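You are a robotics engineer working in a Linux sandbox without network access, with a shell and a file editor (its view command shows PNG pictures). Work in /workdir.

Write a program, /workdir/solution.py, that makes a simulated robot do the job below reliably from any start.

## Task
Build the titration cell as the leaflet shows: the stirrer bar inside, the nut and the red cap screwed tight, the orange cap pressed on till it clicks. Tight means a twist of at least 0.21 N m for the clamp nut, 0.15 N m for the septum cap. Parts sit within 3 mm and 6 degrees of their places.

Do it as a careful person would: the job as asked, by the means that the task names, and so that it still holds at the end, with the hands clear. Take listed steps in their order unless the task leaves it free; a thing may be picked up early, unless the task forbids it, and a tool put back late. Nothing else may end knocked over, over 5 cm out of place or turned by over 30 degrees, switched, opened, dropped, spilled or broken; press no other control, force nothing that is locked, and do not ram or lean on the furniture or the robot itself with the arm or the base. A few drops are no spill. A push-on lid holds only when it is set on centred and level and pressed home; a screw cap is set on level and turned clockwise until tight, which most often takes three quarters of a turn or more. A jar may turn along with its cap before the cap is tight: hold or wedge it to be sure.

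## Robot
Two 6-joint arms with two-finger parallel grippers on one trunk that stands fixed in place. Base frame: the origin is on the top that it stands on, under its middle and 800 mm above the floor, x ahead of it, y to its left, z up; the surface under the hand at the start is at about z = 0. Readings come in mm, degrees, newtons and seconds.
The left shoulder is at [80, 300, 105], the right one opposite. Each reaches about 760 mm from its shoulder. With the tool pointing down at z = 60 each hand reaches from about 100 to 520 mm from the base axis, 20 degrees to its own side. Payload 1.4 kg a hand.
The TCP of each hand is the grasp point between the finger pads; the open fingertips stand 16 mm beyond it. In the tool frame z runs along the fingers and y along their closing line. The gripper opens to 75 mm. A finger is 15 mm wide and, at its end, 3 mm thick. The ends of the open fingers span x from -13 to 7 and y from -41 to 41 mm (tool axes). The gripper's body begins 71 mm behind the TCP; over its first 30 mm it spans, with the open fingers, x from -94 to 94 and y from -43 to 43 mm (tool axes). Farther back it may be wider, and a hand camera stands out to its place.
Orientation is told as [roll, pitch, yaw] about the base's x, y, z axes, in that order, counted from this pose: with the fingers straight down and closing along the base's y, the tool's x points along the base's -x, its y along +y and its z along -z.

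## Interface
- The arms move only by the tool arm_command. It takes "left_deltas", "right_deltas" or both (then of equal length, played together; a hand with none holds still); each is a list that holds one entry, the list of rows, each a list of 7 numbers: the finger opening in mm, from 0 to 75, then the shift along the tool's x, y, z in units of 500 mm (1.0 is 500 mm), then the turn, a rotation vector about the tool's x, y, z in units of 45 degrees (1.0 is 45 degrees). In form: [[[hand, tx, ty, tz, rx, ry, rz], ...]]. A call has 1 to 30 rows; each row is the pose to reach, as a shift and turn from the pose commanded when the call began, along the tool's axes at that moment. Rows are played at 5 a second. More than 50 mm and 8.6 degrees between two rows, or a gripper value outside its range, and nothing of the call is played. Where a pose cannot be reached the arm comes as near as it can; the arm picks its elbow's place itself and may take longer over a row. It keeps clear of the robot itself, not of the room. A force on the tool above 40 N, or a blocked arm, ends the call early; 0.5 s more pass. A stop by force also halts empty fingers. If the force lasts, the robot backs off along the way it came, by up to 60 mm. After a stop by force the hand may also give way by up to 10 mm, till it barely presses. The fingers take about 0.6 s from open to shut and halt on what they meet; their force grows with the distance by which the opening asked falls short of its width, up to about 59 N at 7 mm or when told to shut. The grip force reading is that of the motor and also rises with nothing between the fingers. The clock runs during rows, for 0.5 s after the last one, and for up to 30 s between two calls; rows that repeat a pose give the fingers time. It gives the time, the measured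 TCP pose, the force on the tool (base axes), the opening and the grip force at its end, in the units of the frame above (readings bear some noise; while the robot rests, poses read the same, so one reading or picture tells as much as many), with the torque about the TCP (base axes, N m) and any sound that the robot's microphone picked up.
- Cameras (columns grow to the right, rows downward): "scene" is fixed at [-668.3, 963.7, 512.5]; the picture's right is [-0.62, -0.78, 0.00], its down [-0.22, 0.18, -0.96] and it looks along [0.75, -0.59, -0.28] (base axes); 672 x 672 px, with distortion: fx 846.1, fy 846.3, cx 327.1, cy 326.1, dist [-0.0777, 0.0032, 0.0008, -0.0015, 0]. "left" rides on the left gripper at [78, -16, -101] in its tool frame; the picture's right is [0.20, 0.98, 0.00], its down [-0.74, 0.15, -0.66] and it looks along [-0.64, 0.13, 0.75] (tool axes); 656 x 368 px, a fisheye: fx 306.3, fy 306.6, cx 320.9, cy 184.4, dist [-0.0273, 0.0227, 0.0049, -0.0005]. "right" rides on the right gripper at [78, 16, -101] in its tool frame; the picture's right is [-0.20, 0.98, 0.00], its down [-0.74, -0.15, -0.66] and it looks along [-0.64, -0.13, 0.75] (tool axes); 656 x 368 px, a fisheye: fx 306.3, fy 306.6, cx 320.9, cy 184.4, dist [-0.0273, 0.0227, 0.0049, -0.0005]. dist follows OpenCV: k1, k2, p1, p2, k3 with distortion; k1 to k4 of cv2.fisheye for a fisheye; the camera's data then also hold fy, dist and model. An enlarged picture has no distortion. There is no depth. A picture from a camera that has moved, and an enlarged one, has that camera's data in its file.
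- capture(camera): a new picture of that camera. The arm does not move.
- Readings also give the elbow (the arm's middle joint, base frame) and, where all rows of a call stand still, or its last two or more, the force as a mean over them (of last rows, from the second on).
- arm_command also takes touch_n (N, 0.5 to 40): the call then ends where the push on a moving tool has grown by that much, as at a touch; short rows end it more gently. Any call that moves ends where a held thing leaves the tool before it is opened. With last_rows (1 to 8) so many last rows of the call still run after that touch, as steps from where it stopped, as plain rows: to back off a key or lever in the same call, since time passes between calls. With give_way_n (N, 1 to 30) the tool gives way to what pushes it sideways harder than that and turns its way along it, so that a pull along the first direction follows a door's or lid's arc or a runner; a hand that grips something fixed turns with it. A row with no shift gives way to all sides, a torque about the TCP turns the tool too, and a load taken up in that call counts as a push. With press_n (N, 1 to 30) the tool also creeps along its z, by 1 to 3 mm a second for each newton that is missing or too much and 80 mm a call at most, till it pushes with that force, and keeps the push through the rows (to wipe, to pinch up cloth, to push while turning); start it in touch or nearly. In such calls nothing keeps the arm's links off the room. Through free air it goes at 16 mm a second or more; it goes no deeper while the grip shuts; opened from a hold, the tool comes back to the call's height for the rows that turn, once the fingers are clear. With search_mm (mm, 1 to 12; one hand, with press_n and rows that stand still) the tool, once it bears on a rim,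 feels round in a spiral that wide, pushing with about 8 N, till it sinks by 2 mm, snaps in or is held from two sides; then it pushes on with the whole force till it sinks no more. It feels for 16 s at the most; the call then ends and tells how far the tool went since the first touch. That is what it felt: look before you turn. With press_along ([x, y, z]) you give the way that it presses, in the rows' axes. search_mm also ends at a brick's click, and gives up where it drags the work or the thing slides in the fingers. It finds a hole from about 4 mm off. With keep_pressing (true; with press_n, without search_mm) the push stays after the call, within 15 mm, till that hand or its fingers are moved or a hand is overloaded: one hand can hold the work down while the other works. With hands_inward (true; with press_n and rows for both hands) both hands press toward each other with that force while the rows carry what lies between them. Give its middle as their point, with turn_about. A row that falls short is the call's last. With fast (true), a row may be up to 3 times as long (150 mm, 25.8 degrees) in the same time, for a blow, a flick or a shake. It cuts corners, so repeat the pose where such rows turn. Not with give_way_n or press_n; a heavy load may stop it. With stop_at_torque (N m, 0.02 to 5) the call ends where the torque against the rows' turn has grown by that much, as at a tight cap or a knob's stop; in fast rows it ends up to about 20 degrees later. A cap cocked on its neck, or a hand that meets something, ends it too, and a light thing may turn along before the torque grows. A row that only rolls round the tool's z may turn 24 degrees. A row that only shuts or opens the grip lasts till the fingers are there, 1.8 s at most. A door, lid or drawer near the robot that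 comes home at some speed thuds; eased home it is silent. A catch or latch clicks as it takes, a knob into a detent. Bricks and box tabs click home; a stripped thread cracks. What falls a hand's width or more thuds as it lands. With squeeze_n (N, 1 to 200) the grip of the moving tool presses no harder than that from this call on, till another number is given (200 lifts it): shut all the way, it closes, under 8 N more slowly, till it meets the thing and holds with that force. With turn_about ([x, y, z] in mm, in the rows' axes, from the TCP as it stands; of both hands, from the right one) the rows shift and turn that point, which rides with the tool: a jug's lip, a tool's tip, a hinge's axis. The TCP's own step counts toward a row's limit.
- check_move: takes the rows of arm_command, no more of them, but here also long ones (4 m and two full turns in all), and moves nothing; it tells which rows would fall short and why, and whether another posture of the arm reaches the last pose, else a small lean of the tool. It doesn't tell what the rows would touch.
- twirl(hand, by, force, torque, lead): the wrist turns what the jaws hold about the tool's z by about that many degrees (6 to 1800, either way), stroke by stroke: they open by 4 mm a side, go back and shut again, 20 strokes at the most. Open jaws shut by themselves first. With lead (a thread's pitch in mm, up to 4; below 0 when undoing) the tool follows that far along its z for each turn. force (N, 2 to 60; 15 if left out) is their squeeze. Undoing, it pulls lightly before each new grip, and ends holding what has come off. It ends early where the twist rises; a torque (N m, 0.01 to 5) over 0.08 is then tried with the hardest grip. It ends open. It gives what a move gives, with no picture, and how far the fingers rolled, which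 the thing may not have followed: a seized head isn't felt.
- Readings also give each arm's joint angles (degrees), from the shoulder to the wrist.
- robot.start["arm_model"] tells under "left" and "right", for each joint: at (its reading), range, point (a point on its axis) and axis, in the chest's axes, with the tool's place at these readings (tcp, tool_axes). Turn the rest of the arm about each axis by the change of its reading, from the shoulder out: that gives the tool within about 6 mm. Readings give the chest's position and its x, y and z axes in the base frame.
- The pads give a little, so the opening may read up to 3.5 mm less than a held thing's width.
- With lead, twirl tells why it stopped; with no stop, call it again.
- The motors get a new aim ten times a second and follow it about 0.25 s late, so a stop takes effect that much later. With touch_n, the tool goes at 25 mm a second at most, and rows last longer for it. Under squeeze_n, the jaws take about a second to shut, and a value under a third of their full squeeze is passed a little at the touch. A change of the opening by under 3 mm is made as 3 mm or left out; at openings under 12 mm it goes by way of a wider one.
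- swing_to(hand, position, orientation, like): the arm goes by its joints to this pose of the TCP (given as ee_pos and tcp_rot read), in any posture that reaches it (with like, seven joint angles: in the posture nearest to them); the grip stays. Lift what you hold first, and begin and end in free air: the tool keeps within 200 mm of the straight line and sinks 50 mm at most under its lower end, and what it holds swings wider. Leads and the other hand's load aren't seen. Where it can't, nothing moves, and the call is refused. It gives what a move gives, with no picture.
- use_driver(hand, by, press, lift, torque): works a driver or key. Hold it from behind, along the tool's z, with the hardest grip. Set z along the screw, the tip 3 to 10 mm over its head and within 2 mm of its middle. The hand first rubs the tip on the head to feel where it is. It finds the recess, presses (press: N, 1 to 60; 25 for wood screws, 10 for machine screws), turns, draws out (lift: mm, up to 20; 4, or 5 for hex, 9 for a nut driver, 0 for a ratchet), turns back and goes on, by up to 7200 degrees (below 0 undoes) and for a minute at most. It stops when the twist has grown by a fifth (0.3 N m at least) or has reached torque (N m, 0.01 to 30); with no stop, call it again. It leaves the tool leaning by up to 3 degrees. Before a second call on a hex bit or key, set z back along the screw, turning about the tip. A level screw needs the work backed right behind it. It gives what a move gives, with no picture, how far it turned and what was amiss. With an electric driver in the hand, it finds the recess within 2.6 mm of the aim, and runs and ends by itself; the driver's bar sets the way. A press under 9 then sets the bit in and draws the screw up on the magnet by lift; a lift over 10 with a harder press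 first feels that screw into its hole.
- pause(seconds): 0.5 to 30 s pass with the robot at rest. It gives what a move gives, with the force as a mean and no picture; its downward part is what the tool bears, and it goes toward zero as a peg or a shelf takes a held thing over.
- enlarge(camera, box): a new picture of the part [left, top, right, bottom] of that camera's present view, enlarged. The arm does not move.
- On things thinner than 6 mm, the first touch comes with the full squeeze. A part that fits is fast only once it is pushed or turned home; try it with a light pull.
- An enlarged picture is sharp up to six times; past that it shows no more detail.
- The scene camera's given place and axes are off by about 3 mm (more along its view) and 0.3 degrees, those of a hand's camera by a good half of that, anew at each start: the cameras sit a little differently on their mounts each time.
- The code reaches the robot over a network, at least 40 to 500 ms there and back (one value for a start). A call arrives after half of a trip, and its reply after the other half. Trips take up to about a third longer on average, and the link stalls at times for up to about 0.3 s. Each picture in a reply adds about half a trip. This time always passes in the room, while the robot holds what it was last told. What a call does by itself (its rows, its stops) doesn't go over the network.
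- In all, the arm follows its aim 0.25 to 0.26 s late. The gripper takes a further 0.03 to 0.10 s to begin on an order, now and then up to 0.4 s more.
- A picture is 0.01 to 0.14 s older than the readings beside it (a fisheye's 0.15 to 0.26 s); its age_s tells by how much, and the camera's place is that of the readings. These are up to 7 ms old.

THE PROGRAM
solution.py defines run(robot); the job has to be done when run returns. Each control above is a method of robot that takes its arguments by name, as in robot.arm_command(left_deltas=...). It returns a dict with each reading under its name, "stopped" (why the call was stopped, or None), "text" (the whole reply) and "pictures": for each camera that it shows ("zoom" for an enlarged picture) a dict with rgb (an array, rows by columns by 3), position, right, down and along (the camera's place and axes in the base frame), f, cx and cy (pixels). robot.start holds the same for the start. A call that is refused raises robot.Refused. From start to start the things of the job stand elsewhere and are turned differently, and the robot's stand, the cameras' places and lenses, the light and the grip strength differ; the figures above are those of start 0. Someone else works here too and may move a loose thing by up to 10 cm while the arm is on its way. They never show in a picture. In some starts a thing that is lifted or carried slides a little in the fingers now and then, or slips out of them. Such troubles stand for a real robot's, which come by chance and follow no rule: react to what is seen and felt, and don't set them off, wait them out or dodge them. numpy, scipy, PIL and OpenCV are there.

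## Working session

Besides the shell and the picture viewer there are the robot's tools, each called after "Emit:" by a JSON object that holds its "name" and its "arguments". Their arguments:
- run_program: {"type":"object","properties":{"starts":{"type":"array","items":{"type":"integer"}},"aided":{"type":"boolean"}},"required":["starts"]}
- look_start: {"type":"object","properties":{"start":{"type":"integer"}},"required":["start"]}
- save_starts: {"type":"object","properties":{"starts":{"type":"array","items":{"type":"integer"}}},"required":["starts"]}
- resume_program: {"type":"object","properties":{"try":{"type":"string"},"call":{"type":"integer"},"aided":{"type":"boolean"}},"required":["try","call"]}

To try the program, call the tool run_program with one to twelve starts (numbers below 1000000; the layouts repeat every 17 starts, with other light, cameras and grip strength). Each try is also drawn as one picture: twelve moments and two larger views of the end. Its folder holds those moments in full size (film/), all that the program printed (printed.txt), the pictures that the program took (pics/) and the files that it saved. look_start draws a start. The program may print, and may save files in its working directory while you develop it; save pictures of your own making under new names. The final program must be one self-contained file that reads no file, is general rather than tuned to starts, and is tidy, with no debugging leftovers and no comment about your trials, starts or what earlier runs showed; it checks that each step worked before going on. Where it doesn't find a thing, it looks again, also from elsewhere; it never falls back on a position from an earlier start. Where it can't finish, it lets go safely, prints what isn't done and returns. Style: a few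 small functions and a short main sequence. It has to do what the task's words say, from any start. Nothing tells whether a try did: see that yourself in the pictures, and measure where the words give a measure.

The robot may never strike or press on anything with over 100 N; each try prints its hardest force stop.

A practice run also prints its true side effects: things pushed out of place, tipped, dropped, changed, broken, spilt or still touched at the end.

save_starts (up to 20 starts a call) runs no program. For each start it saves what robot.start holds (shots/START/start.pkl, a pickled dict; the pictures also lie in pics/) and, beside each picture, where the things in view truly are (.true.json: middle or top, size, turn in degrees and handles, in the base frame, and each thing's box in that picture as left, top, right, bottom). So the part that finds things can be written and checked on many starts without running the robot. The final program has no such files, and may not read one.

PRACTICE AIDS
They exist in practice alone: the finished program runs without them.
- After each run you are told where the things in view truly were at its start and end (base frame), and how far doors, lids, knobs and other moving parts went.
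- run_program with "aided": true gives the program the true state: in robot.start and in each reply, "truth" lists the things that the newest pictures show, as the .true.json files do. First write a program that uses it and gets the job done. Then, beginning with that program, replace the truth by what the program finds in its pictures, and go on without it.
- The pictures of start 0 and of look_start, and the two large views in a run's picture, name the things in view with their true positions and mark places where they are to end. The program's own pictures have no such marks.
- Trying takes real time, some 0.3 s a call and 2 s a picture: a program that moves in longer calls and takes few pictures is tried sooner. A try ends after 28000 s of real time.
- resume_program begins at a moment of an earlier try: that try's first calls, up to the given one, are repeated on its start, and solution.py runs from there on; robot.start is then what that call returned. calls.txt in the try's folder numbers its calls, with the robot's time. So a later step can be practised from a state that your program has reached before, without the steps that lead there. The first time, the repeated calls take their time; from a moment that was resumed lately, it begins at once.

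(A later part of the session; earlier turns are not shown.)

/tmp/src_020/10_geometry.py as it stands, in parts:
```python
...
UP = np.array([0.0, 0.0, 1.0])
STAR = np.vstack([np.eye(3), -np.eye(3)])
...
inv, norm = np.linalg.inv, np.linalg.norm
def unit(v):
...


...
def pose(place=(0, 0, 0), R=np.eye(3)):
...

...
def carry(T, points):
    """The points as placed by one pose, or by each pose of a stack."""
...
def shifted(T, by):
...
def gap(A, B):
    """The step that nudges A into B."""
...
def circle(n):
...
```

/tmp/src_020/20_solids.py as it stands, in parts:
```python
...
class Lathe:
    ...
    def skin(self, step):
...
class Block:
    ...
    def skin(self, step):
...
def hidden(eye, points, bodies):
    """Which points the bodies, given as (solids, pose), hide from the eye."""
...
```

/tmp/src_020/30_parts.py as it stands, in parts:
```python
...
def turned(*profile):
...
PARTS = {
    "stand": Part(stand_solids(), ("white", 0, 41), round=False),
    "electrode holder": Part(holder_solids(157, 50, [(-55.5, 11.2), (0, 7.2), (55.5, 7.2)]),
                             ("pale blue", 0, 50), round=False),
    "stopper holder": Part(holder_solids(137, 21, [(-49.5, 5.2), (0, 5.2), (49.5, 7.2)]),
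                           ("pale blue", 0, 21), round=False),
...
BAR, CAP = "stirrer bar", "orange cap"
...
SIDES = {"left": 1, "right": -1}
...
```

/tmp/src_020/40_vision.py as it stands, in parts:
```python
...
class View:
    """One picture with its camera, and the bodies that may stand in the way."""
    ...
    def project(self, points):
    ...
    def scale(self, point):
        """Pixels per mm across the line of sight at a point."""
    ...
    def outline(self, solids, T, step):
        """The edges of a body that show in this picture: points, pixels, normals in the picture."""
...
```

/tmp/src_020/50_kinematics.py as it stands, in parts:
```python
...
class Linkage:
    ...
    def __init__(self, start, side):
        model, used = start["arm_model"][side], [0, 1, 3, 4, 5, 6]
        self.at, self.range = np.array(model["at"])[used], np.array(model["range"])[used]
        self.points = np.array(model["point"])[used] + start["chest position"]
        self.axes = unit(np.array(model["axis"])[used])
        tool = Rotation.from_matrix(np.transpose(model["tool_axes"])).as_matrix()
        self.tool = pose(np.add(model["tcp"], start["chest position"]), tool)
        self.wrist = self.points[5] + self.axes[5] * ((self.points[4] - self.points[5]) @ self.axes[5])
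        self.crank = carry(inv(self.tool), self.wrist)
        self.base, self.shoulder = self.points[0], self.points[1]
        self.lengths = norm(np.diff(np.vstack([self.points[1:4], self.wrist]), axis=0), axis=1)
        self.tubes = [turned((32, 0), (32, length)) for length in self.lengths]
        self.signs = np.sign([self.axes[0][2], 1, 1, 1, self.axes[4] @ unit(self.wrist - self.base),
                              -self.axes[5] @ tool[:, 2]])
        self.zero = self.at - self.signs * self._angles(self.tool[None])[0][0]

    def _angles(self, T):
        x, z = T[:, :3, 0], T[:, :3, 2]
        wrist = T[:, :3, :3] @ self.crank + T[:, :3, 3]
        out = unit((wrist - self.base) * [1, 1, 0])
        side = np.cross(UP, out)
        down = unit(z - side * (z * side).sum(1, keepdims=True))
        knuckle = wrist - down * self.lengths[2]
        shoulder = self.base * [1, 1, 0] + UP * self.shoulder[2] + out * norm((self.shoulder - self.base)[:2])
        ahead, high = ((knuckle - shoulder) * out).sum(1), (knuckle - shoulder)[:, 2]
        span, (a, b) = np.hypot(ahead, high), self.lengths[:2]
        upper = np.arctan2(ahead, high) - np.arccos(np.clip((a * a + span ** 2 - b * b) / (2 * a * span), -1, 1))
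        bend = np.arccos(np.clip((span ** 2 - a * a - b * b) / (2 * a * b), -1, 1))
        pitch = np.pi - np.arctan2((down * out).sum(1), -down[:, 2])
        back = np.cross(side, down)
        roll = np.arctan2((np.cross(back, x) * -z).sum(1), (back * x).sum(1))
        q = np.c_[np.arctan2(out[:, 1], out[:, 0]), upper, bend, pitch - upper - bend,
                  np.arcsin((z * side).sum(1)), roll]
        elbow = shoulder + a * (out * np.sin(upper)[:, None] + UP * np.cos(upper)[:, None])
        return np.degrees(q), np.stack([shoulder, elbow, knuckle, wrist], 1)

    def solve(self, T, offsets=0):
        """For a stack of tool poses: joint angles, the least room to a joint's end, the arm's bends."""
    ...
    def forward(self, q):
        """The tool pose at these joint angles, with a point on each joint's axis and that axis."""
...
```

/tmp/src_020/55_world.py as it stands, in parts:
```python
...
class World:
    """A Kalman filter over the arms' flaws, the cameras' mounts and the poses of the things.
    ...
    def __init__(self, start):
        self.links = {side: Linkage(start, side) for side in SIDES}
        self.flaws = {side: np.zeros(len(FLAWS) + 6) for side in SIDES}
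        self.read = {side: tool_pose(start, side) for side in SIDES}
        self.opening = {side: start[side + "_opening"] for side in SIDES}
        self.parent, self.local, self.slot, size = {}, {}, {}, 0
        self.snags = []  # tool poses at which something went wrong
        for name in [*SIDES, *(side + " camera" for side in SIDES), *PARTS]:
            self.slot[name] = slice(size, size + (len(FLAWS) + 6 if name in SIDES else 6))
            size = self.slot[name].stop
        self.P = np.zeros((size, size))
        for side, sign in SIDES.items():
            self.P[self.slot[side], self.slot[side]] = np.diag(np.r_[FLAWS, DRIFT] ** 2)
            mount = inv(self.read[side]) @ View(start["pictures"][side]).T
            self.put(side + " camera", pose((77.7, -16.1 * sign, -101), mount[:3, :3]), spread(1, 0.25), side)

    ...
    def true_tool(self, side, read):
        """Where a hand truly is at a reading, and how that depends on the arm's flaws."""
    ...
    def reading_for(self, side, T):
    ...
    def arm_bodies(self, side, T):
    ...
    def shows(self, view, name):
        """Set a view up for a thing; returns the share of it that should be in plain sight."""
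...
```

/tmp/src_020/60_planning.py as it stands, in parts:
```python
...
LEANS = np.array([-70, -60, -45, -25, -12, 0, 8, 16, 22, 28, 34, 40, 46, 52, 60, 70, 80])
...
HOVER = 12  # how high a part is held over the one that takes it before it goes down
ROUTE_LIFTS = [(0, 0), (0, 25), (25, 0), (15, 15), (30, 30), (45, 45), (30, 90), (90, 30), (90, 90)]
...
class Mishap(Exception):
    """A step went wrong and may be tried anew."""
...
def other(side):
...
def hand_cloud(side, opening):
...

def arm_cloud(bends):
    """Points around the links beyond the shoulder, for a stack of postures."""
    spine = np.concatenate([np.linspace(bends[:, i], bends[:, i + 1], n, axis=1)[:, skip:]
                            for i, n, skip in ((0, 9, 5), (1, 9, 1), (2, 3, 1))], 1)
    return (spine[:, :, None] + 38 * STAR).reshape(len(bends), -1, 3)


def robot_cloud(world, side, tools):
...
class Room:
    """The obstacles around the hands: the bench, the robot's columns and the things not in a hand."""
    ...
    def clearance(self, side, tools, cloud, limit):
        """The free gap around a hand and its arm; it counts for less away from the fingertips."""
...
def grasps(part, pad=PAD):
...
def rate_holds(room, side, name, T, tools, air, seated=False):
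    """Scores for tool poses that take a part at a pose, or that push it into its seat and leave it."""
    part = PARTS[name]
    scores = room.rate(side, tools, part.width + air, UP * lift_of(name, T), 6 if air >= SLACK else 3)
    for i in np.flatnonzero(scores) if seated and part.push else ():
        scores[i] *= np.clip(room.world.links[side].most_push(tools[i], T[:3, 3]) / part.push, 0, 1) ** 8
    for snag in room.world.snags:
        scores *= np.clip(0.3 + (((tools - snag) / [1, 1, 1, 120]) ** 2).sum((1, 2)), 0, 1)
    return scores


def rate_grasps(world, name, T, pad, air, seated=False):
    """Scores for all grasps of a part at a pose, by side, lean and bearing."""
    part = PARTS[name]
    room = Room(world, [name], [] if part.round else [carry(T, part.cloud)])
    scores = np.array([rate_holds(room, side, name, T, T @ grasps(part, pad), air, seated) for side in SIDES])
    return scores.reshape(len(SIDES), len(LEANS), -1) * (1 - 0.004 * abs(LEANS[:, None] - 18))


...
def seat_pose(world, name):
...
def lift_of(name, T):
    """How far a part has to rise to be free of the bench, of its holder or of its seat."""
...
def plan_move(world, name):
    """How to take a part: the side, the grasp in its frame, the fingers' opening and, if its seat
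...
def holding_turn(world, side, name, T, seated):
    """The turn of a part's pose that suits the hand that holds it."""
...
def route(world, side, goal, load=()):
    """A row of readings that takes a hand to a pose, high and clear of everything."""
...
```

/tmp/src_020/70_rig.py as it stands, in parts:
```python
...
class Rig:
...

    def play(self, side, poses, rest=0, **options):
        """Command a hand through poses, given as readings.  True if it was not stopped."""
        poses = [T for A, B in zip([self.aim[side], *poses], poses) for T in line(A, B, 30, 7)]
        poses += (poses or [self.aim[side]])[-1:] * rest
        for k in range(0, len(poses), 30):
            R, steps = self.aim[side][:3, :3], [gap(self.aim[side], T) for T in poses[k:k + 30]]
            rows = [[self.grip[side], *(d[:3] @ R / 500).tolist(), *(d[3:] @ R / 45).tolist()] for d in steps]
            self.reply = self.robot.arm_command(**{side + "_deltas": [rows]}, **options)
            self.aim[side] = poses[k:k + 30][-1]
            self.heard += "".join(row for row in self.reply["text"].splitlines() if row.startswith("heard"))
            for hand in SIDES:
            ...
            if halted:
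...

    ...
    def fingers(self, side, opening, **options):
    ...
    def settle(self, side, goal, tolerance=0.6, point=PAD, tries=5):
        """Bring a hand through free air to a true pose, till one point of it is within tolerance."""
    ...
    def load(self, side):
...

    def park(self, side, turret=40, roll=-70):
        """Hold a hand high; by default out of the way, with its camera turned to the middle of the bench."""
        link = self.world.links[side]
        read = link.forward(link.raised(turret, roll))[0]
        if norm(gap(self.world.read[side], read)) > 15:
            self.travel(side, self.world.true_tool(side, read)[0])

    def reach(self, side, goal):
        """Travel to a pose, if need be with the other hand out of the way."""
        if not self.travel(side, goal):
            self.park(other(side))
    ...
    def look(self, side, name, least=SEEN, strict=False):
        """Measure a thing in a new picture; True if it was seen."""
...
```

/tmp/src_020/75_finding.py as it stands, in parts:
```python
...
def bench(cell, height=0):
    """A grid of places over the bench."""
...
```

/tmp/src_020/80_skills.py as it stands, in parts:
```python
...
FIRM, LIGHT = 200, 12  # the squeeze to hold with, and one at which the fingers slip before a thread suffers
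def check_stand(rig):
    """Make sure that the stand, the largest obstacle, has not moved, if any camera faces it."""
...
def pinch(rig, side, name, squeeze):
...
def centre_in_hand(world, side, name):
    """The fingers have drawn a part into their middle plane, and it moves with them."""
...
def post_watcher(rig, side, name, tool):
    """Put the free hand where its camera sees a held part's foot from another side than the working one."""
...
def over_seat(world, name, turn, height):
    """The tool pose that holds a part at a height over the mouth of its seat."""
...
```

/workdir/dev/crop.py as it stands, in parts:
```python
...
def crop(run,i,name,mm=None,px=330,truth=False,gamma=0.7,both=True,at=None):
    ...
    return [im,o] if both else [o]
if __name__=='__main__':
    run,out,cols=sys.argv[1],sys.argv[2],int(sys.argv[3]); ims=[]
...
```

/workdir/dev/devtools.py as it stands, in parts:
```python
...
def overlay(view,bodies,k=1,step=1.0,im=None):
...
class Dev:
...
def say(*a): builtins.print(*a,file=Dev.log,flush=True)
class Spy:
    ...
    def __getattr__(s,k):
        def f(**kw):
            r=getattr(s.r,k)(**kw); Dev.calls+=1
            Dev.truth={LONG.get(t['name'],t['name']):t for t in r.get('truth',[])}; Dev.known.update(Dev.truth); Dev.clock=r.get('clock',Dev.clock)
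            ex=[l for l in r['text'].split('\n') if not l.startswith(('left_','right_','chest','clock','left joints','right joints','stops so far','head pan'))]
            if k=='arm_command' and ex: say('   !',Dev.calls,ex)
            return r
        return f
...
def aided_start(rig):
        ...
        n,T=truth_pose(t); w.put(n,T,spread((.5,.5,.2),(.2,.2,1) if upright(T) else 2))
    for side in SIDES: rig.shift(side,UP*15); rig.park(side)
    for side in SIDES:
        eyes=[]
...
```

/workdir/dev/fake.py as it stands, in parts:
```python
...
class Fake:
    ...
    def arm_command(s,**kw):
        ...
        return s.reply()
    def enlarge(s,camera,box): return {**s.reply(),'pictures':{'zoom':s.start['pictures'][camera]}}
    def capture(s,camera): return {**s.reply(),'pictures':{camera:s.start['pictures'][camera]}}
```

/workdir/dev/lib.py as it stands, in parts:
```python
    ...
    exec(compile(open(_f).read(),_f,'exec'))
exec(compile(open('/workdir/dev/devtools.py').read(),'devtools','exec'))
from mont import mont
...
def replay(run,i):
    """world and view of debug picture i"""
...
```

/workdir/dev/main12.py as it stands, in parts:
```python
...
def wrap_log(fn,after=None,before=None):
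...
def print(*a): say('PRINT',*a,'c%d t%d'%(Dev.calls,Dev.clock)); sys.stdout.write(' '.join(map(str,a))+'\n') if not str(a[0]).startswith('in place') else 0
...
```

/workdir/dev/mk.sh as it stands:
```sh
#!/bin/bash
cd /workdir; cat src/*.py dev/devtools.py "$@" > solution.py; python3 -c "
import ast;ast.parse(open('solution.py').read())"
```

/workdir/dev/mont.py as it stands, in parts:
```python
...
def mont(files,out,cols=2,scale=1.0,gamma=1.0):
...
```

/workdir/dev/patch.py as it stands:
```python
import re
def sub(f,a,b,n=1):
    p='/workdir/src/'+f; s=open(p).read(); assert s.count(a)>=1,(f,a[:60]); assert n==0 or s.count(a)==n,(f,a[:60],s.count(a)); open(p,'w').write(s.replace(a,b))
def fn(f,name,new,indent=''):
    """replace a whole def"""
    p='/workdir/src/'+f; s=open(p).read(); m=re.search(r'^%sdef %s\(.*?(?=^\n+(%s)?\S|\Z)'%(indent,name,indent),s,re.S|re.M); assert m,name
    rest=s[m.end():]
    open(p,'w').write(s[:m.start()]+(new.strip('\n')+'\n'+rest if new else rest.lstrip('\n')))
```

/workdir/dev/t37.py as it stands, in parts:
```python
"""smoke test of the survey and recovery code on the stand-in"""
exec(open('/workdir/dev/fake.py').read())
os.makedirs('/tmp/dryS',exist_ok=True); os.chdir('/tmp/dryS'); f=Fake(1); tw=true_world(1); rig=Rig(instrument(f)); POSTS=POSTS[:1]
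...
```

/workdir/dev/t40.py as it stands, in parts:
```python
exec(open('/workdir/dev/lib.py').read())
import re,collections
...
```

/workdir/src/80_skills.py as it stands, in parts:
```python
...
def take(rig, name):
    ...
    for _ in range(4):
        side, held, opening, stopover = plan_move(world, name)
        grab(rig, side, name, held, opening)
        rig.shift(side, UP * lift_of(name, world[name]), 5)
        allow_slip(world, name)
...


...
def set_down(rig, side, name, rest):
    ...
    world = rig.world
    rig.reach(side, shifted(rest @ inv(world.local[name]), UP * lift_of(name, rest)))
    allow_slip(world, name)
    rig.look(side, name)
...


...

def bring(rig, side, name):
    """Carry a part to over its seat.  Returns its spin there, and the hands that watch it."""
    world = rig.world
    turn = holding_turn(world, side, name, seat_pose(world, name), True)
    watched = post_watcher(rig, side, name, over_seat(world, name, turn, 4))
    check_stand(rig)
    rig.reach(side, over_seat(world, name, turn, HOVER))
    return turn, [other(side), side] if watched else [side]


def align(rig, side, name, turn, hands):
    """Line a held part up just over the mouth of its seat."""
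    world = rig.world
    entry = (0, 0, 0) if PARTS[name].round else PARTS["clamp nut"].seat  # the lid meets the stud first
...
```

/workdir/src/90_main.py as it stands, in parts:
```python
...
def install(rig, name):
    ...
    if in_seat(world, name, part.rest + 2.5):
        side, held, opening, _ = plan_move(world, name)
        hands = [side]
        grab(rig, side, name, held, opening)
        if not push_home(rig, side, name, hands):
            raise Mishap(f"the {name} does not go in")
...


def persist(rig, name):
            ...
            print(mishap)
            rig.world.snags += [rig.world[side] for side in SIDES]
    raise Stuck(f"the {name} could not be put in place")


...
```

```bash
cd /workdir && cat > dev/t41.py <<'EOF'
exec(open('/workdir/dev/lib.py').read())
w,v=replay('runs/020_start150',77); w.snags=[]
name=BAR; side='left'
turn=holding_turn(w,side,name,seat_pose(w,name),True)
class R:
    world=w; grip={}
    def travel(s,h,goal):
        print('from',w[h][:3,3],'to',goal[:3,3],'left at',w['left'][:3,3])
        reads=route(w,h,goal)
        tree=cKDTree(robot_cloud(w,'left',w['left'])); fine=cKDTree(np.vstack([carry(T,skin(s,6)) for s,T in w.arm_bodies('left',w['left'])]))
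        for k,T in enumerate(reads):
            tt=w.true_tool(h,T)[0]
            hc=carry(tt,hand_cloud(h,75)); ac=arm_cloud(w.links[h].solve(tt)[2])[0]
            print(k,tt[:3,3].round(),'hand %.0f %.0f arm %.0f %.0f'%(tree.query(hc)[0].min(),fine.query(hc)[0].min(),tree.query(ac)[0].min(),fine.query(ac)[0].min()),hc[fine.query(hc)[0].argmin()].round(),w.links[h].solve(T)[0][0].round())
        return True
post_watcher(R(),side,name,over_seat(w,name,turn,4))
print(w.links['left'].solve(w['left'])[2][0], w.read['left'], w.opening)
EOF
python3 dev/t41.py
```

```text
from [ 242.07 -494.13  262.35] to [455.54 -33.69 205.23] left at [ 307.99 -100.64   62.98]
0 [ 242. -494.  262.] hand 250 255 arm 268 268 [ 266. -372.  311.] [-39. -20.  95.  75.  91. -69.]
1 [ 244. -493.  258.] hand 249 253 arm 268 268 [ 268. -372.  309.] [-39. -20.  96.  75.  90. -69.]
2 [ 257. -480.  258.] hand 237 241 arm 270 271 [ 276. -362.  303.] [-35. -20.  96.  75.  90. -68.]
3 [ 268. -466.  258.] hand 224 229 arm 272 273 [ 284. -351.  298.] [-32. -20.  96.  75.  90. -68.]
4 [ 278. -451.  258.] hand 211 215 arm 274 276 [ 295. -343.  287.] [-28. -20.  96.  75.  90. -67.]
5 [ 288. -436.  257.] hand 198 202 arm 276 278 [ 298. -327.  287.] [-24. -20.  96.  75.  90. -66.]
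6 [ 296. -420.  257.] hand 185 189 arm 278 280 [ 300. -311.  287.] [-20. -20.  96.  75.  90. -66.]
7 [ 303. -403.  257.] hand 173 176 arm 276 277 [ 300. -295.  288.] [-16. -20.  96.  75.  90. -65.]
8 [ 309. -386.  257.] hand 161 164 arm 265 266 [ 300. -278.  288.] [-12. -20.  96.  75.  90. -64.]
9 [ 314. -369.  256.] hand 151 153 arm 254 255 [ 299. -262.  289.] [ -8. -20.  96.  75.  90. -64.]
10 [ 317. -352.  256.] hand 141 142 arm 242 244 [ 296. -245.  289.] [ -5. -20.  96.  75.  90. -63.]
11 [ 320. -334.  256.] hand 133 133 arm 231 233 [ 293. -229.  289.] [ -1. -20.  96.  75.  90. -62.]
12 [ 321. -316.  256.] hand 126 125 arm 221 221 [ 288. -214.  290.] [  3. -20.  96.  75.  90. -62.]
13 [ 321. -298.  255.] hand 117 119 arm 210 210 [ 282. -211.  283.] [  7. -20.  96.  75.  90. -61.]
14 [ 319. -281.  255.] hand 106 107 arm 200 199 [ 275. -183.  291.] [ 11. -20.  96.  75.  90. -60.]
15 [ 317. -263.  255.] hand 93 94 arm 190 189 [ 267. -168.  291.] [ 15. -20.  96.  75.  90. -59.]
16 [ 313. -246.  255.] hand 81 82 arm 181 179 [ 258. -154.  292.] [ 18. -20.  96.  75.  90. -59.]
17 [ 309. -229.  255.] hand 70 72 arm 173 171 [ 249. -140.  292.] [ 22. -20.  96.  75.  90. -58.]
18 [ 320. -214.  256.] hand 63 63 arm 170 166 [ 259. -129.  298.] [ 22. -16.  92.  75.  87. -58.]
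19 [ 332. -199.  257.] hand 58 56 arm 167 163 [ 270. -118.  304.] [ 22. -12.  89.  75.  84. -58.]
20 [ 344. -184.  257.] hand 54 50 arm 165 160 [ 281. -106.  308.] [ 22.  -8.  86.  75.  81. -58.]
21 [ 355. -170.  256.] hand 51 47 arm 164 157 [292. -95. 312.] [ 22.  -5.  82.  75.  78. -58.]
22 [ 367. -155.  254.] hand 49 46 arm 165 156 [303. -84. 315.] [ 22.  -1.  79.  76.  75. -58.]
23 [ 378. -140.  251.] hand 46 46 arm 165 156 [ 344. -133.  225.] [ 22.   3.  75.  76.  72. -58.]
24 [ 389. -126.  248.] hand 43 43 arm 167 156 [ 354. -119.  223.] [ 22.   7.  72.  76.  69. -58.]
25 [ 400. -112.  244.] hand 40 40 arm 167 158 [ 364. -104.  221.] [ 22.  11.  69.  76.  66. -58.]
26 [410. -98. 239.] hand 39 39 arm 167 161 [373. -90. 217.] [ 22.  15.  65.  76.  63. -58.]
27 [420. -84. 234.] hand 44 44 arm 161 158 [383. -77. 213.] [ 22.  19.  62.  76.  60. -58.]
28 [430. -71. 228.] hand 52 52 arm 151 149 [388. -71. 217.] [ 22.  22.  59.  76.  57. -58.]
29 [439. -58. 221.] hand 58 58 arm 141 140 [392. -69. 221.] [ 22.  26.  55.  76.  54. -58.]
30 [448. -46. 213.] hand 64 64 arm 133 132 [396. -70. 226.] [ 22.  30.  52.  76.  51. -58.]
31 [456. -34. 205.] hand 67 67 arm 124 124 [400. -68. 227.] [ 22.  34.  48.  76.  48. -58.]
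[[ 70.11 282.8  105.  ]
 [127.81 185.66 343.65]
 [253.56 -26.05 289.01]
 [273.81 -60.15 226.55]] [[  -0.51    0.8     0.32  300.2 ]
 [   0.65    0.6    -0.47 -113.9 ]
 [  -0.57   -0.03   -0.82   70.9 ]
 [   0.      0.      0.      1.  ]] {'left': 6.5, 'right': 10.5}
```

```bash
cd /workdir && cat > dev/t42.py <<'EOF'
exec(open('/workdir/dev/lib.py').read())
ims=[]
for s in (0,5,9,14):
    st=pickle.load(open(f'shots/{s}/start.pkl','rb')); w=World(st); v=View(st['pictures']['scene'])
    c=w.links['left'].solve(w['left'])[2][0][3]; uv=v.project(c); h=230*v.scale(c); px=560; k=px/(2*h)
    M=np.array([[k,0,-k*uv[0]+px/2],[0,k,-k*uv[1]+px/2]])
    im=cv2.warpAffine(v.rgb[:,:,::-1],M,(px,px),flags=cv2.INTER_CUBIC); im=(255*(im/255.)**.6).astype(np.uint8)
    for solids,T in w.arm_bodies('left',w['left']):
        _,q,_=v.outline(solids,T,4)
        for u in q@M[:,:2].T+M[:,2]: cv2.circle(im,(int(u[0]*16),int(u[1]*16)),12,(255,0,255),-1,cv2.LINE_AA,4)
    ims.append(im); print(v.eye)
mont(ims,'/tmp/a.png',2)
l=w.links['left']; print(l.points,l.wrist,l.tool[:3,3],l.axes)
EOF
python3 dev/t42.py
```

```text
[-668.3  963.7  512.5]
[-122.3   96.2 1069.2]
[-90.7  -8.8 632. ]
[-175.2  264.9 1425.5]
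[[ 60.2 300.1  64.2]
 [ 80.2 299.9 105.1]
 [192.9 299.1 343.9]
 [444.8 297.2 358.2]
 [483.1 297.  283.6]
 [443.1 297.  248.9]] [443.65 297.23 284.21] [397.  296.1 118.6] [[ 0.    0.   -1.  ]
 [ 0.01  1.    0.  ]
 [ 0.01  1.    0.  ]
 [ 0.01  1.    0.  ]
 [ 1.   -0.01 -0.02]
 [ 0.02  0.01  1.  ]]
```

View /tmp/a.png

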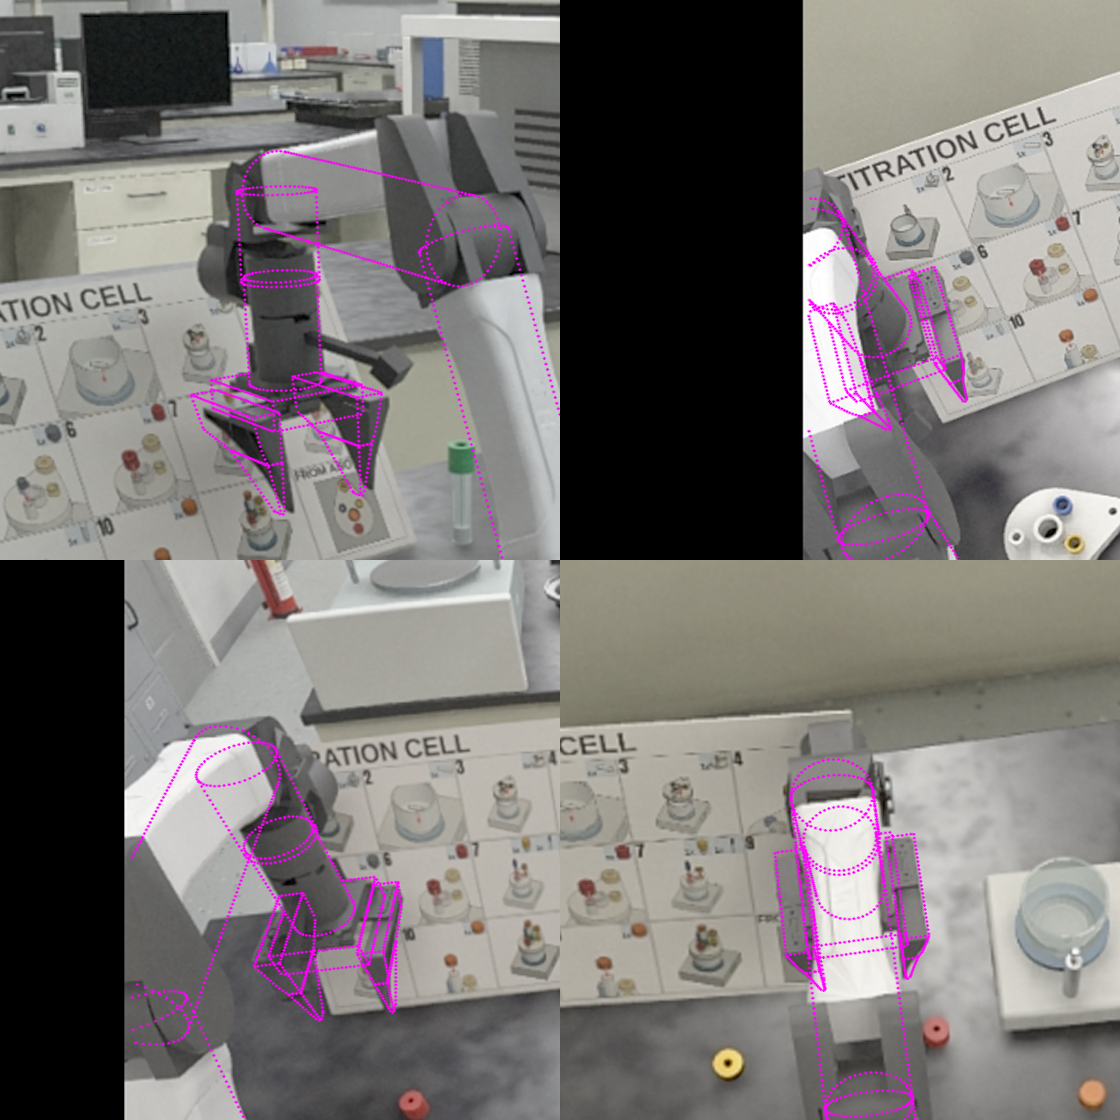

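```bash
cd /workdir && python3 - <<'EOF'
exec(open('/workdir/dev/patch.py').read())
K='50_kinematics.py'
sub(K,"""        self.tubes = [turned((32, 0), (32, length)) for length in self.lengths]
""","")
sub(K,"""        self.zero = self.at - self.signs * self._angles(self.tool[None])[0][0]
""","""        (q,), (bends,) = self._angles(self.tool[None])
        self.zero = self.at - self.signs * q
        self.tubes = [turned((34, -10), (34, length + 10)) for length in norm(np.diff(bends, axis=0), axis=1)]
""")
sub(K,"""        return np.degrees(q), np.stack([shoulder, elbow, knuckle, wrist], 1)""",
"""        crest = elbow + 60 * np.cross(unit(knuckle - elbow), side)
        return np.degrees(q), np.stack([shoulder, elbow, crest, knuckle, wrist, wrist - 45 * back], 1)""")
P='60_planning.py'
fn(P,'arm_cloud','''
def arm_cloud(bends):
    """Points around the links beyond the shoulder, for a stack of postures."""
    spine = np.concatenate([np.linspace(bends[:, i], bends[:, i + 1], n, axis=1)[:, skip:]
                            for i, (n, skip) in enumerate(((9, 5), (3, 1), (9, 1), (3, 1), (2, 1)))], 1)
    return (spine[:, :, None] + 40 * STAR).reshape(len(bends), -1, 3)
''')
sub(P,"    for snag in room.world.snags:","    for snag in room.world.snags[side]:")
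fn(P,'route','''
def routes(world, side, goal, load=()):
    """Rows of readings that take a hand to a pose, high and clear of everything, the best first."""
    link, room = world.links[side], Room(world)
    other_arm = cKDTree(robot_cloud(world, other(side), world[other(side)]))
    cloud = np.vstack([hand_cloud(side, world.opening[side])[::4], *load])
    ends = link.solve(np.array([world.read[side], world.reading_for(side, goal)]))[0]
    truly = world[side] @ inv(world.read[side]), goal @ inv(world.reading_for(side, goal))

    def raised(q, by):
        q = np.clip(q, link.range[:, 0] + 6, link.range[:, 1] - 6)
        return np.r_[q[0], link.raised(0, 0)[1:5], q[5]] if by > 50 else q - [0, by, 0, 0, 0, 0]

    def walk(up, down):
        stops = [ends[0], raised(ends[0], up), raised(ends[1], down), ends[1]]
        steps = [np.linspace(a, b, int(np.max(abs(b - a) * [1, 1, 1, 0.7, 0.7, 0.5]) / 4) + 2)[1:]
                 for a, b in zip(stops, stops[1:]) if norm(b - a) > 0]
        reads = np.array([link.forward(q)[0] for q in np.vstack([ends[0], *steps])])
        tools = np.where(np.arange(len(reads))[:, None, None] < len(reads) / 2, *truly) @ reads
        off_axis = norm((carry(reads, link.crank[None])[:, 0] - link.base)[:, :2], axis=1)
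        body = np.hstack([carry(tools, cloud), arm_cloud(link.solve(tools)[2])])
        apart = other_arm.query(body, distance_upper_bound=70)[0].min(1).clip(0, 70) - 25
        gaps = np.minimum.reduce([room.clearance(side, tools, cloud, 35), off_axis - 55, apart])
        lacking = max(min(10, gaps[0] - 1, gaps[-1] - 1) - gaps.min(), min(10, apart[0] + 7) - apart.min(), 0)
        moves = np.diff(tools[:, :3, 3], axis=0)
        low = body[1:, :, 2].min(1) < 140
        cost = norm(moves, axis=1).sum() + 4 * norm(moves[low, :2], axis=1).sum() + 3 * (35 - gaps).sum()
        return lacking, cost, reads

    ways = sorted((walk(*lifts) for lifts in ROUTE_LIFTS), key=lambda way: way[:2])
    return [reads for lacking, _, reads in ways if lacking < 10]
''')
sub('55_world.py',"        self.snags = []  # tool poses at which something went wrong","        self.snags = {side: [] for side in SIDES}  # tool poses at which something went wrong")
R='70_rig.py'
sub(R,'''    def play(self, side''','''    def rows(self, side, poses):
        R, steps = self.aim[side][:3, :3], [gap(self.aim[side], T) for T in poses]
        rows = [[self.grip[side], *(d[:3] @ R / 500).tolist(), *(d[3:] @ R / 45).tolist()] for d in steps]
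        return {side + "_deltas": [rows]}

    def play(self, side''')
sub(R,'''            R, steps = self.aim[side][:3, :3], [gap(self.aim[side], T) for T in poses[k:k + 30]]
            rows = [[self.grip[side], *(d[:3] @ R / 500).tolist(), *(d[3:] @ R / 45).tolist()] for d in steps]
            self.reply = self.robot.arm_command(**{side + "_deltas": [rows]}, **options)
''','''            self.reply = self.robot.arm_command(**self.rows(side, poses[k:k + 30]), **options)
''')
fn(R,'travel','''
    def can_pass(self, side, reads, then):
        """Whether the robot says that a hand gets along a route, and from its end to some true poses."""
        poses = [*reads[::-(len(reads) // 24 + 1)][::-1][1:], *(self.world.reading_for(side, T) for T in then)]
        return "short" not in self.robot.check_move(**self.rows(side, poses))["text"]

    def travel(self, side, goal, then=(), rehearse=True):
        """Take a hand to a true pose, high over everything.  True if it got there."""
        load = [carry(self.world.local[name], PARTS[name].cloud[::12]) for name in self.load(side)]
        self.aim[side] = self.world.read[side]
        for reads in routes(self.world, side, goal, load):
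            if rehearse and not self.can_pass(side, reads, then):
                continue
            if self.play(side, reads[1:], rest=2):
                return True
            got_to = np.argmin([norm(gap(self.world.read[side], read)) for read in reads])
            self.play(side, reads[max(got_to - 3, 0):got_to][::-1], rest=1)
            break
        return False
''','    ')
fn(R,'park','''
    def park(self, side, turret=40, roll=-70):
        """Hold a hand high; by default out of the way, with its camera turned to the middle of the bench."""
        link = self.world.links[side]
        read = link.forward(link.raised(turret, roll))[0]
        for rehearse in (True, False):
            if norm(gap(self.world.read[side], read)) > 15:
                if self.travel(side, self.world.true_tool(side, read)[0], rehearse=rehearse):
                    break
''','    ')
fn(R,'reach','''
    def reach(self, side, goal, then=()):
        """Travel to a pose, if need be with the other hand ever farther out of the way."""
        for turret in (40, 100):
            if self.travel(side, goal, then):
                return True
            self.park(other(side), turret)
        return self.travel(side, goal, then)
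''','    ')
S='80_skills.py'
fn(S,'grab','''
def approach(rig, name):
    """Plan how to take a part and go over it.  Grasps that the robot itself is in the way of are ruled out."""
    world = rig.world
    for _ in range(12):
        side, held, opening, stopover = plan_move(world, name)
        tool = world[name] @ held
        rig.park(other(side))
        rig.fingers(side, opening)
        around = [shifted(tool, by) for by in circle(5) * 3]
        if rig.reach(side, shifted(tool, UP * lift_of(name, world[name])), around):
            return side, held, stopover
        world.snags[side].append(tool)
    raise Mishap(f"no hand gets at the {name}")


def grab(rig, side, name, held):
    """Come down on a part, looking at it on the way, and shut the fingers at a pose in its frame."""
    world = rig.world
    check_stand(rig)
    for height in (lift_of(name, world[name]), 14, 0):
        if not rig.settle(side, shifted(world[name] @ held, UP * height), 1.0):
            raise Mishap(f"the {side} hand does not get at the {name}")
        if not rig.look(side, name):
            raise Mishap(f"the {name} is not where it was")
    rig.settle(side, world[name] @ held, 0.7)
    rig.taken_from = world.read[side], inv(world[side]) @ world[name]
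    pinch(rig, side, name, FIRM)
    centre_in_hand(world, side, name)
''')
sub(S,'''        side, held, opening, stopover = plan_move(world, name)
        grab(rig, side, name, held, opening)
''','''        side, held, stopover = approach(rig, name)
        grab(rig, side, name, held)
''')
sub(S,'''    rig.reach(side, shifted(rest @ inv(world.local[name]), UP * lift_of(name, rest)))
''','''    if not rig.reach(side, shifted(rest @ inv(world.local[name]), UP * lift_of(name, rest))):
        raise Mishap(f"the {name} cannot be set down")
''')
fn(S,'bring','''
def bring(rig, side, name):
    """Carry a part to over its seat.  Returns its spin there, and the hands that watch it."""
    world = rig.world
    turn = holding_turn(world, side, name, seat_pose(world, name), True)
    watched = post_watcher(rig, side, name, over_seat(world, name, turn, 4))
    check_stand(rig)
    if not (watched and rig.travel(side, over_seat(world, name, turn, HOVER))):
        if not rig.reach(side, over_seat(world, name, turn, HOVER)):
            raise Mishap(f"the {name} cannot be brought over its seat")
        watched = post_watcher(rig, side, name, over_seat(world, name, turn, 4))
    return turn, [other(side), side] if watched else [side]
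''')
M='90_main.py'
sub(M,'''        side, held, opening, _ = plan_move(world, name)
        hands = [side]
        grab(rig, side, name, held, opening)
''','''        side, held, _ = approach(rig, name)
        hands = [side]
        grab(rig, side, name, held)
''')
sub(M,"            rig.world.snags += [rig.world[side] for side in SIDES]","            for side in SIDES:\n                rig.world.snags[side].append(rig.world[side])")
EOF
python3 - <<'EOF'
import re
p='/workdir/dev/fake.py'; s=open(p).read()
s=s.replace("    def enlarge(","    def check_move(s,**kw): assert 0<len(list(kw.values())[0][0])<=30; return dict(text='ok')\n    def enlarge(")
open(p,'w').write(s)
p='/workdir/dev/devtools.py'; s=open(p).read()
s=s.replace("            if k=='arm_command' and ex: say('   !',Dev.calls,ex)","            if k=='arm_command' and ex: say('   !',Dev.calls,ex)\n            if k=='check_move' and 'short' in r['text']: say('   ?',Dev.calls,r['text'][:200])")
s=s.replace("r=getattr(s.r,k)(**kw); Dev.calls+=1\n            Dev.truth=","r=getattr(s.r,k)(**kw); Dev.calls+=1\n            if k!='check_move': Dev.truth=").replace("for t in r.get('truth',[])}; Dev.known.update(Dev.truth); Dev.clock","for t in r.get('truth',[])}\n            Dev.known.update(Dev.truth); Dev.clock")
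open(p,'w').write(s)
p='/workdir/dev/lib.py'; s=open(p).read()
open(p,'w').write(s)
EOF
cat >> dev/main12.py <<'EOF'
wrap_log('routes',lambda r,w,side,*a: say('   ? no route',side,'c%d'%Dev.calls) if not r else 0)
EOF
sed -i 's/; w.snags=\[\]//; s/reads=route(w,h,goal)/rr=routes(w,h,goal); print(len(rr)); reads=rr[0] if rr else []/' dev/t41.py; python3 dev/t41.py | cut -c1-120 | awk 'NR<3||NR%3==0'; python3 dev/t42.py >/dev/null
```

```text
from [ 242.07 -494.13  262.35] to [455.54 -33.69 205.23] left at [ 307.99 -100.64   62.98]
5
0 [ 242. -494.  262.] hand 248 255 arm 259 254 [ 266. -372.  311.] [-39. -20.  95.  75.  91. -69.]
3 [ 326. -451.  262.] hand 217 229 arm 260 251 [ 335. -346.  303.] [-28. -10.  87.  76.  83. -67.]
6 [ 398. -382.  257.] hand 185 202 arm 246 240 [ 381. -285.  312.] [-16.   0.  78.  76.  75. -65.]
9 [ 450. -291.  247.] hand 154 161 arm 223 216 [ 412. -209.  315.] [ -5.  10.  69.  76.  67. -63.]
12 [ 474. -184.  232.] hand 100 101 arm 190 181 [ 439. -166.  212.] [  7.  20.  60.  76.  59. -61.]
15 [466. -71. 213.] hand 64 66 arm 142 134 [416. -86. 219.] [ 18.  31.  51.  76.  51. -59.]
 [127.81 185.66 343.65]
 [273.81 -60.15 226.55]
 [  -0.57   -0.03   -0.82   70.9 ]
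```

```bash
cd /workdir && grep -E 'p13[5-8] ' runs/020_start150/log.txt | cut -c1-150; grep -E ' p6[6-9] ' runs/020_start138/log.txt | cut -c1-150; cat > dev/t43.py <<'EOF'
exec(open('/workdir/dev/crop.py').read().split("if __name__")[0])
ims=crop('runs/020_start150',136,'septum',mm=30)+crop('runs/020_start150',137,'septum',mm=30)+crop('runs/020_start138',67,BAR,mm=40)
w,v=replay('runs/020_start138',68); print(w.shows(v,BAR), v.project(w[BAR][:3,3]), v.size, w['left'][:3,3],w['right'][:3,3],w[BAR][:3,3],v.camera)
im=overlay(v,[(PARTS[BAR].solids,w[BAR])]); ims+=[cv2.resize(v.rgb[:,:,::-1],(330,330)),cv2.resize(im,(330,330))]
mont(ims,'/tmp/a.png',4)
EOF
python3 dev/t43.py
```

```text
  p135 l stand 0.71 [-0.9  1.2  1.2  0.6 -0.   0.5] chi 6 est-true [ 0.2 14.1 -0.6] 0
  p136 l septum 0.75 [ 1.1 -1.3  0.7 -0.3 -0.   0.1] chi 3 est-true [ 3.4 15.6 -0.4] 0
  p137 l septum 0.33 [-0.3 -0.2  0.5 -0.  -0.  -0. ] chi 0 est-true [ 4.  15.3 -0.4] 0
  p138 l stand 0.58 [ 1.6 -1.4 -1.6 -0.3  0.3 -0.2] chi 3 est-true [ 0.2 14.2 -0.6] 0
  p66 l stirrer bar 0.79 [-0.7 -0.7  0.4 -0.3  0.1 -0. ] chi 0 est-true [ 3.6  2.2 -1. ] 0
  p67 r septum 0.72 [ 2.  -0.6 -1.2  0.1 -0.1 -0.1] chi 1 est-true [ 4.2  1.9 -0.4] 0
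  p68 l stirrer bar none
  p69 l stand 0.75 [ 0.7  0.4 -0.2  0.   0.2 -0. ] chi 1 est-true [ 4.6  1.6 -0.6] 0
0.0 [338.03 270.96] [656 656] [448.84 151.18  72.35] [ 234.61 -497.52  257.26] [450.63 151.06   0.01] left camera
```

View /tmp/a.png

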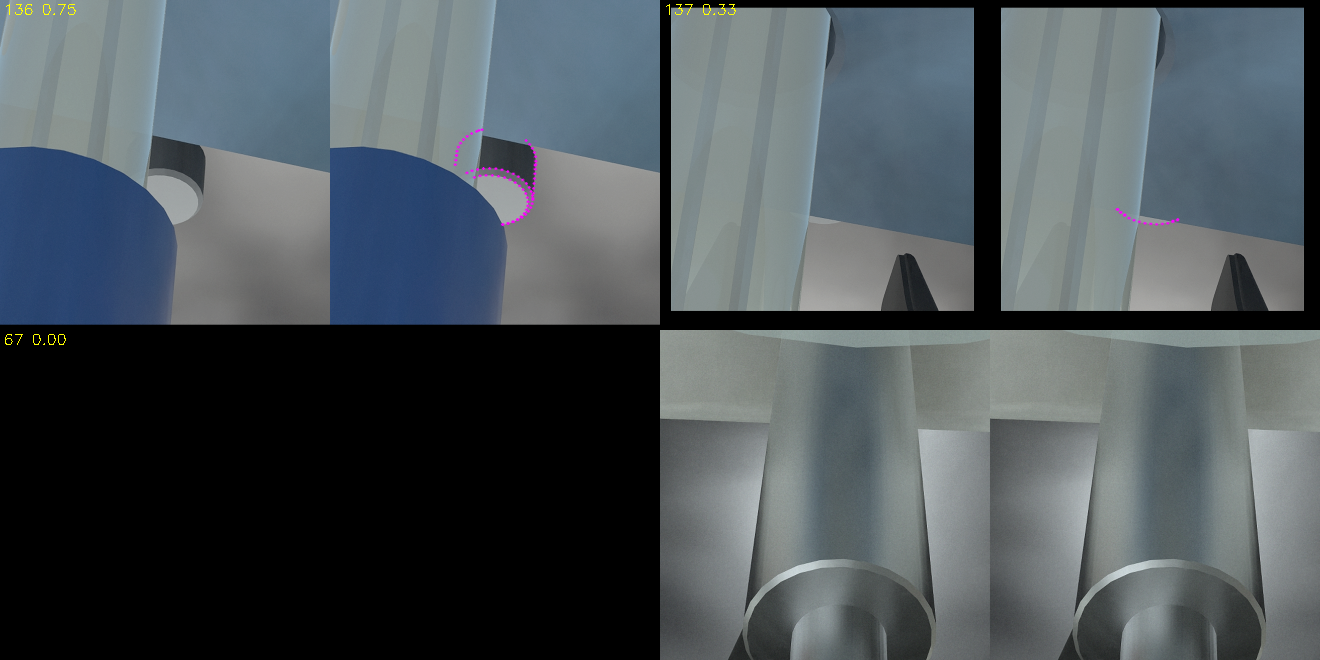

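```bash
cd /workdir && python3 - <<'EOF'
exec(open('/workdir/dev/patch.py').read())
P='60_planning.py'
fn(P,'rate_grasps','''
def in_sight(world, side, name, T, tools):
    """The share of a part at a pose that the hand's camera sees as it comes down to each tool pose."""
    part, eyes = PARTS[name], (tools @ world.local[side + " camera"])[:, :3, 3]
    bodies = [(PARTS[thing].solids, world[thing]) for thing in world.things
              if thing != name and norm((world[thing] - T)[:2, 3]) < PARTS[thing].size + 160]
    points = carry(T, part.tips + circle(3) * part.width / 2)
    return 1 - np.mean([hidden(point, eyes + UP * z, bodies) for point in points for z in (0, 40)], 0)


def rate_grasps(world, name, T, pad, air, seated=False):
    """Scores for all grasps of a part at a pose, by side, lean and bearing."""
    part, tools = PARTS[name], T @ grasps(PARTS[name], pad)
    room = Room(world, [name], [] if part.round else [carry(T, part.cloud)])
    scores = np.array([rate_holds(room, side, name, T, tools, air, seated)
                       * (1 if seated else 0.3 + 0.7 * in_sight(world, side, name, T, tools)) for side in SIDES])
    return scores.reshape(len(SIDES), len(LEANS), -1) * (1 - 0.004 * abs(LEANS[:, None] - 18))
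''')
S='80_skills.py'
sub(S,'''        if not rig.look(side, name):
            raise Mishap(f"the {name} is not where it was")''','''        if not rig.look(side, name) and (height > 14 or world.shows(rig.lenses[side], name) > 0.5):
            raise Mishap(f"the {name} is not where it was")''')
EOF
(python3 dev/t35.py 0 1 2 3 4 5 6 7 8 > /tmp/p1.txt 2>&1 &) ; timeout 570 python3 dev/t35.py 9 10 11 12 13 14 15 16 > /tmp/p2.txt 2>&1; cat /tmp/p1.txt /tmp/p2.txt
```

```text
0 r7 r52 l33 r27 l21 r21 r33 l33 r33 l33
1 r7 l34 l15 r21 l21 r27 r33 r39 r27 l33
2 l7 l21 l45 l15 l21 r45 l39 l39 l39 l33
3 r7 r22 l33 l51a6 r33 r27 r33 r39 r33 r33
4 r7 l22 l15 r21 l21 r79_r59 r33 r59 r33 l33
5 r7 l34 l45 r15 r21 l27 r33 r33 r27 l33
6 r7 l22 r15 r21 l27 r21 r33 r15*l39 r27 r33
7 r7 l21 l33 r27 l21 l21 l45 l45 r39 l33
9 r7 l40 r27a6 r15 l39 r21 r33 r33 r27 r33
10 r7 r22 l21 r24 l33 r21 r33 r39 r33 r33
11 r7 l34(0.29) r21 r21 r21 l27 r33 r39 r33 l33
12 l33 l27 l21 r39 l21 r27 r33 r33 r33 l33
13 r7 r21 l39 r15 r21 r21 r33 r39 r27 r33
14 l39 l28 l21 l27 l27 r0*l21 l33 l59(0.42) l33 l33
15 r7 r21 r33 r27 l39 r27 r33 r39 r39 r45(0.13)
16 r7 l21 l45 l21 l21 r33 r33 r33 r33 l33
```

```bash
cd /workdir; tail -2 /tmp/p1.txt; pgrep -fa t35 ; grep -c in_sight src/60_planning.py; timeout 400 python3 dev/t18.py /workdir/dev/main12.py 3 | tail -5; grep -E 'PRINT|\?|^plan|hands' /tmp/dry3/log.txt | cut -c1-100 | tr '\n' ';'
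```

```text
7 r7 l21 l33 r27 l21 l21 l45 l45 r39 l33
8 r7 r34 l45 r27 l27 l24(0.36) r33 l39 r33 r33
2
SURVEY 6 calls 0 pics 0s common nan ?stand ?electrode holder ?stopper holder ?leaflet ?stirrer bar ?;plan right lean 8 stop None air 12;hands ['left', 'right'];PRINT in place: stirrer bar c25 t0;plan right lean 22 stop None air 12;hands ['left', 'right'];PRINT in place: lid c50 t0;plan left lean 34 stop None air 12;hands ['right', 'left'];PRINT in place: clamp nut c86 t0;plan left lean 52 stop None air 6;hands ['right', 'left'];PRINT in place: septum c108 t0;plan right lean 34 stop None air 12;hands ['left', 'right'];PRINT in place: red cap c150 t0;plan right lean 28 stop None air 12;hands ['left', 'right'];PRINT in place: yellow stopper c170 t0;plan right lean 34 stop None air 12;hands ['left', 'right'];PRINT in place: blue electrode c194 t0;plan right lean 40 stop None air 12;hands ['left', 'right'];PRINT in place: green electrode c218 t0;plan right lean 34 stop None air 12;hands ['left', 'right'];PRINT in place: drying tube c242 t0;plan right lean 34 stop None air 12;hands ['left', 'right'];PRINT in place: orange cap c266 t0;
numpy/_core/fromnumeric.py:3860: RuntimeWarning: Mean of empty slice.
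  return _methods._mean(a, axis=axis, dtype=dtype,
numpy/_core/_methods.py:144: RuntimeWarning: invalid value encountered in scalar divide
  ret = ret.dtype.type(ret / rcount)
```

```bash
cd /workdir && dev/mk.sh dev/main12.py && rm -rf /tmp/src_023 && cp -r src /tmp/src_023
```

```text
(no output)
```

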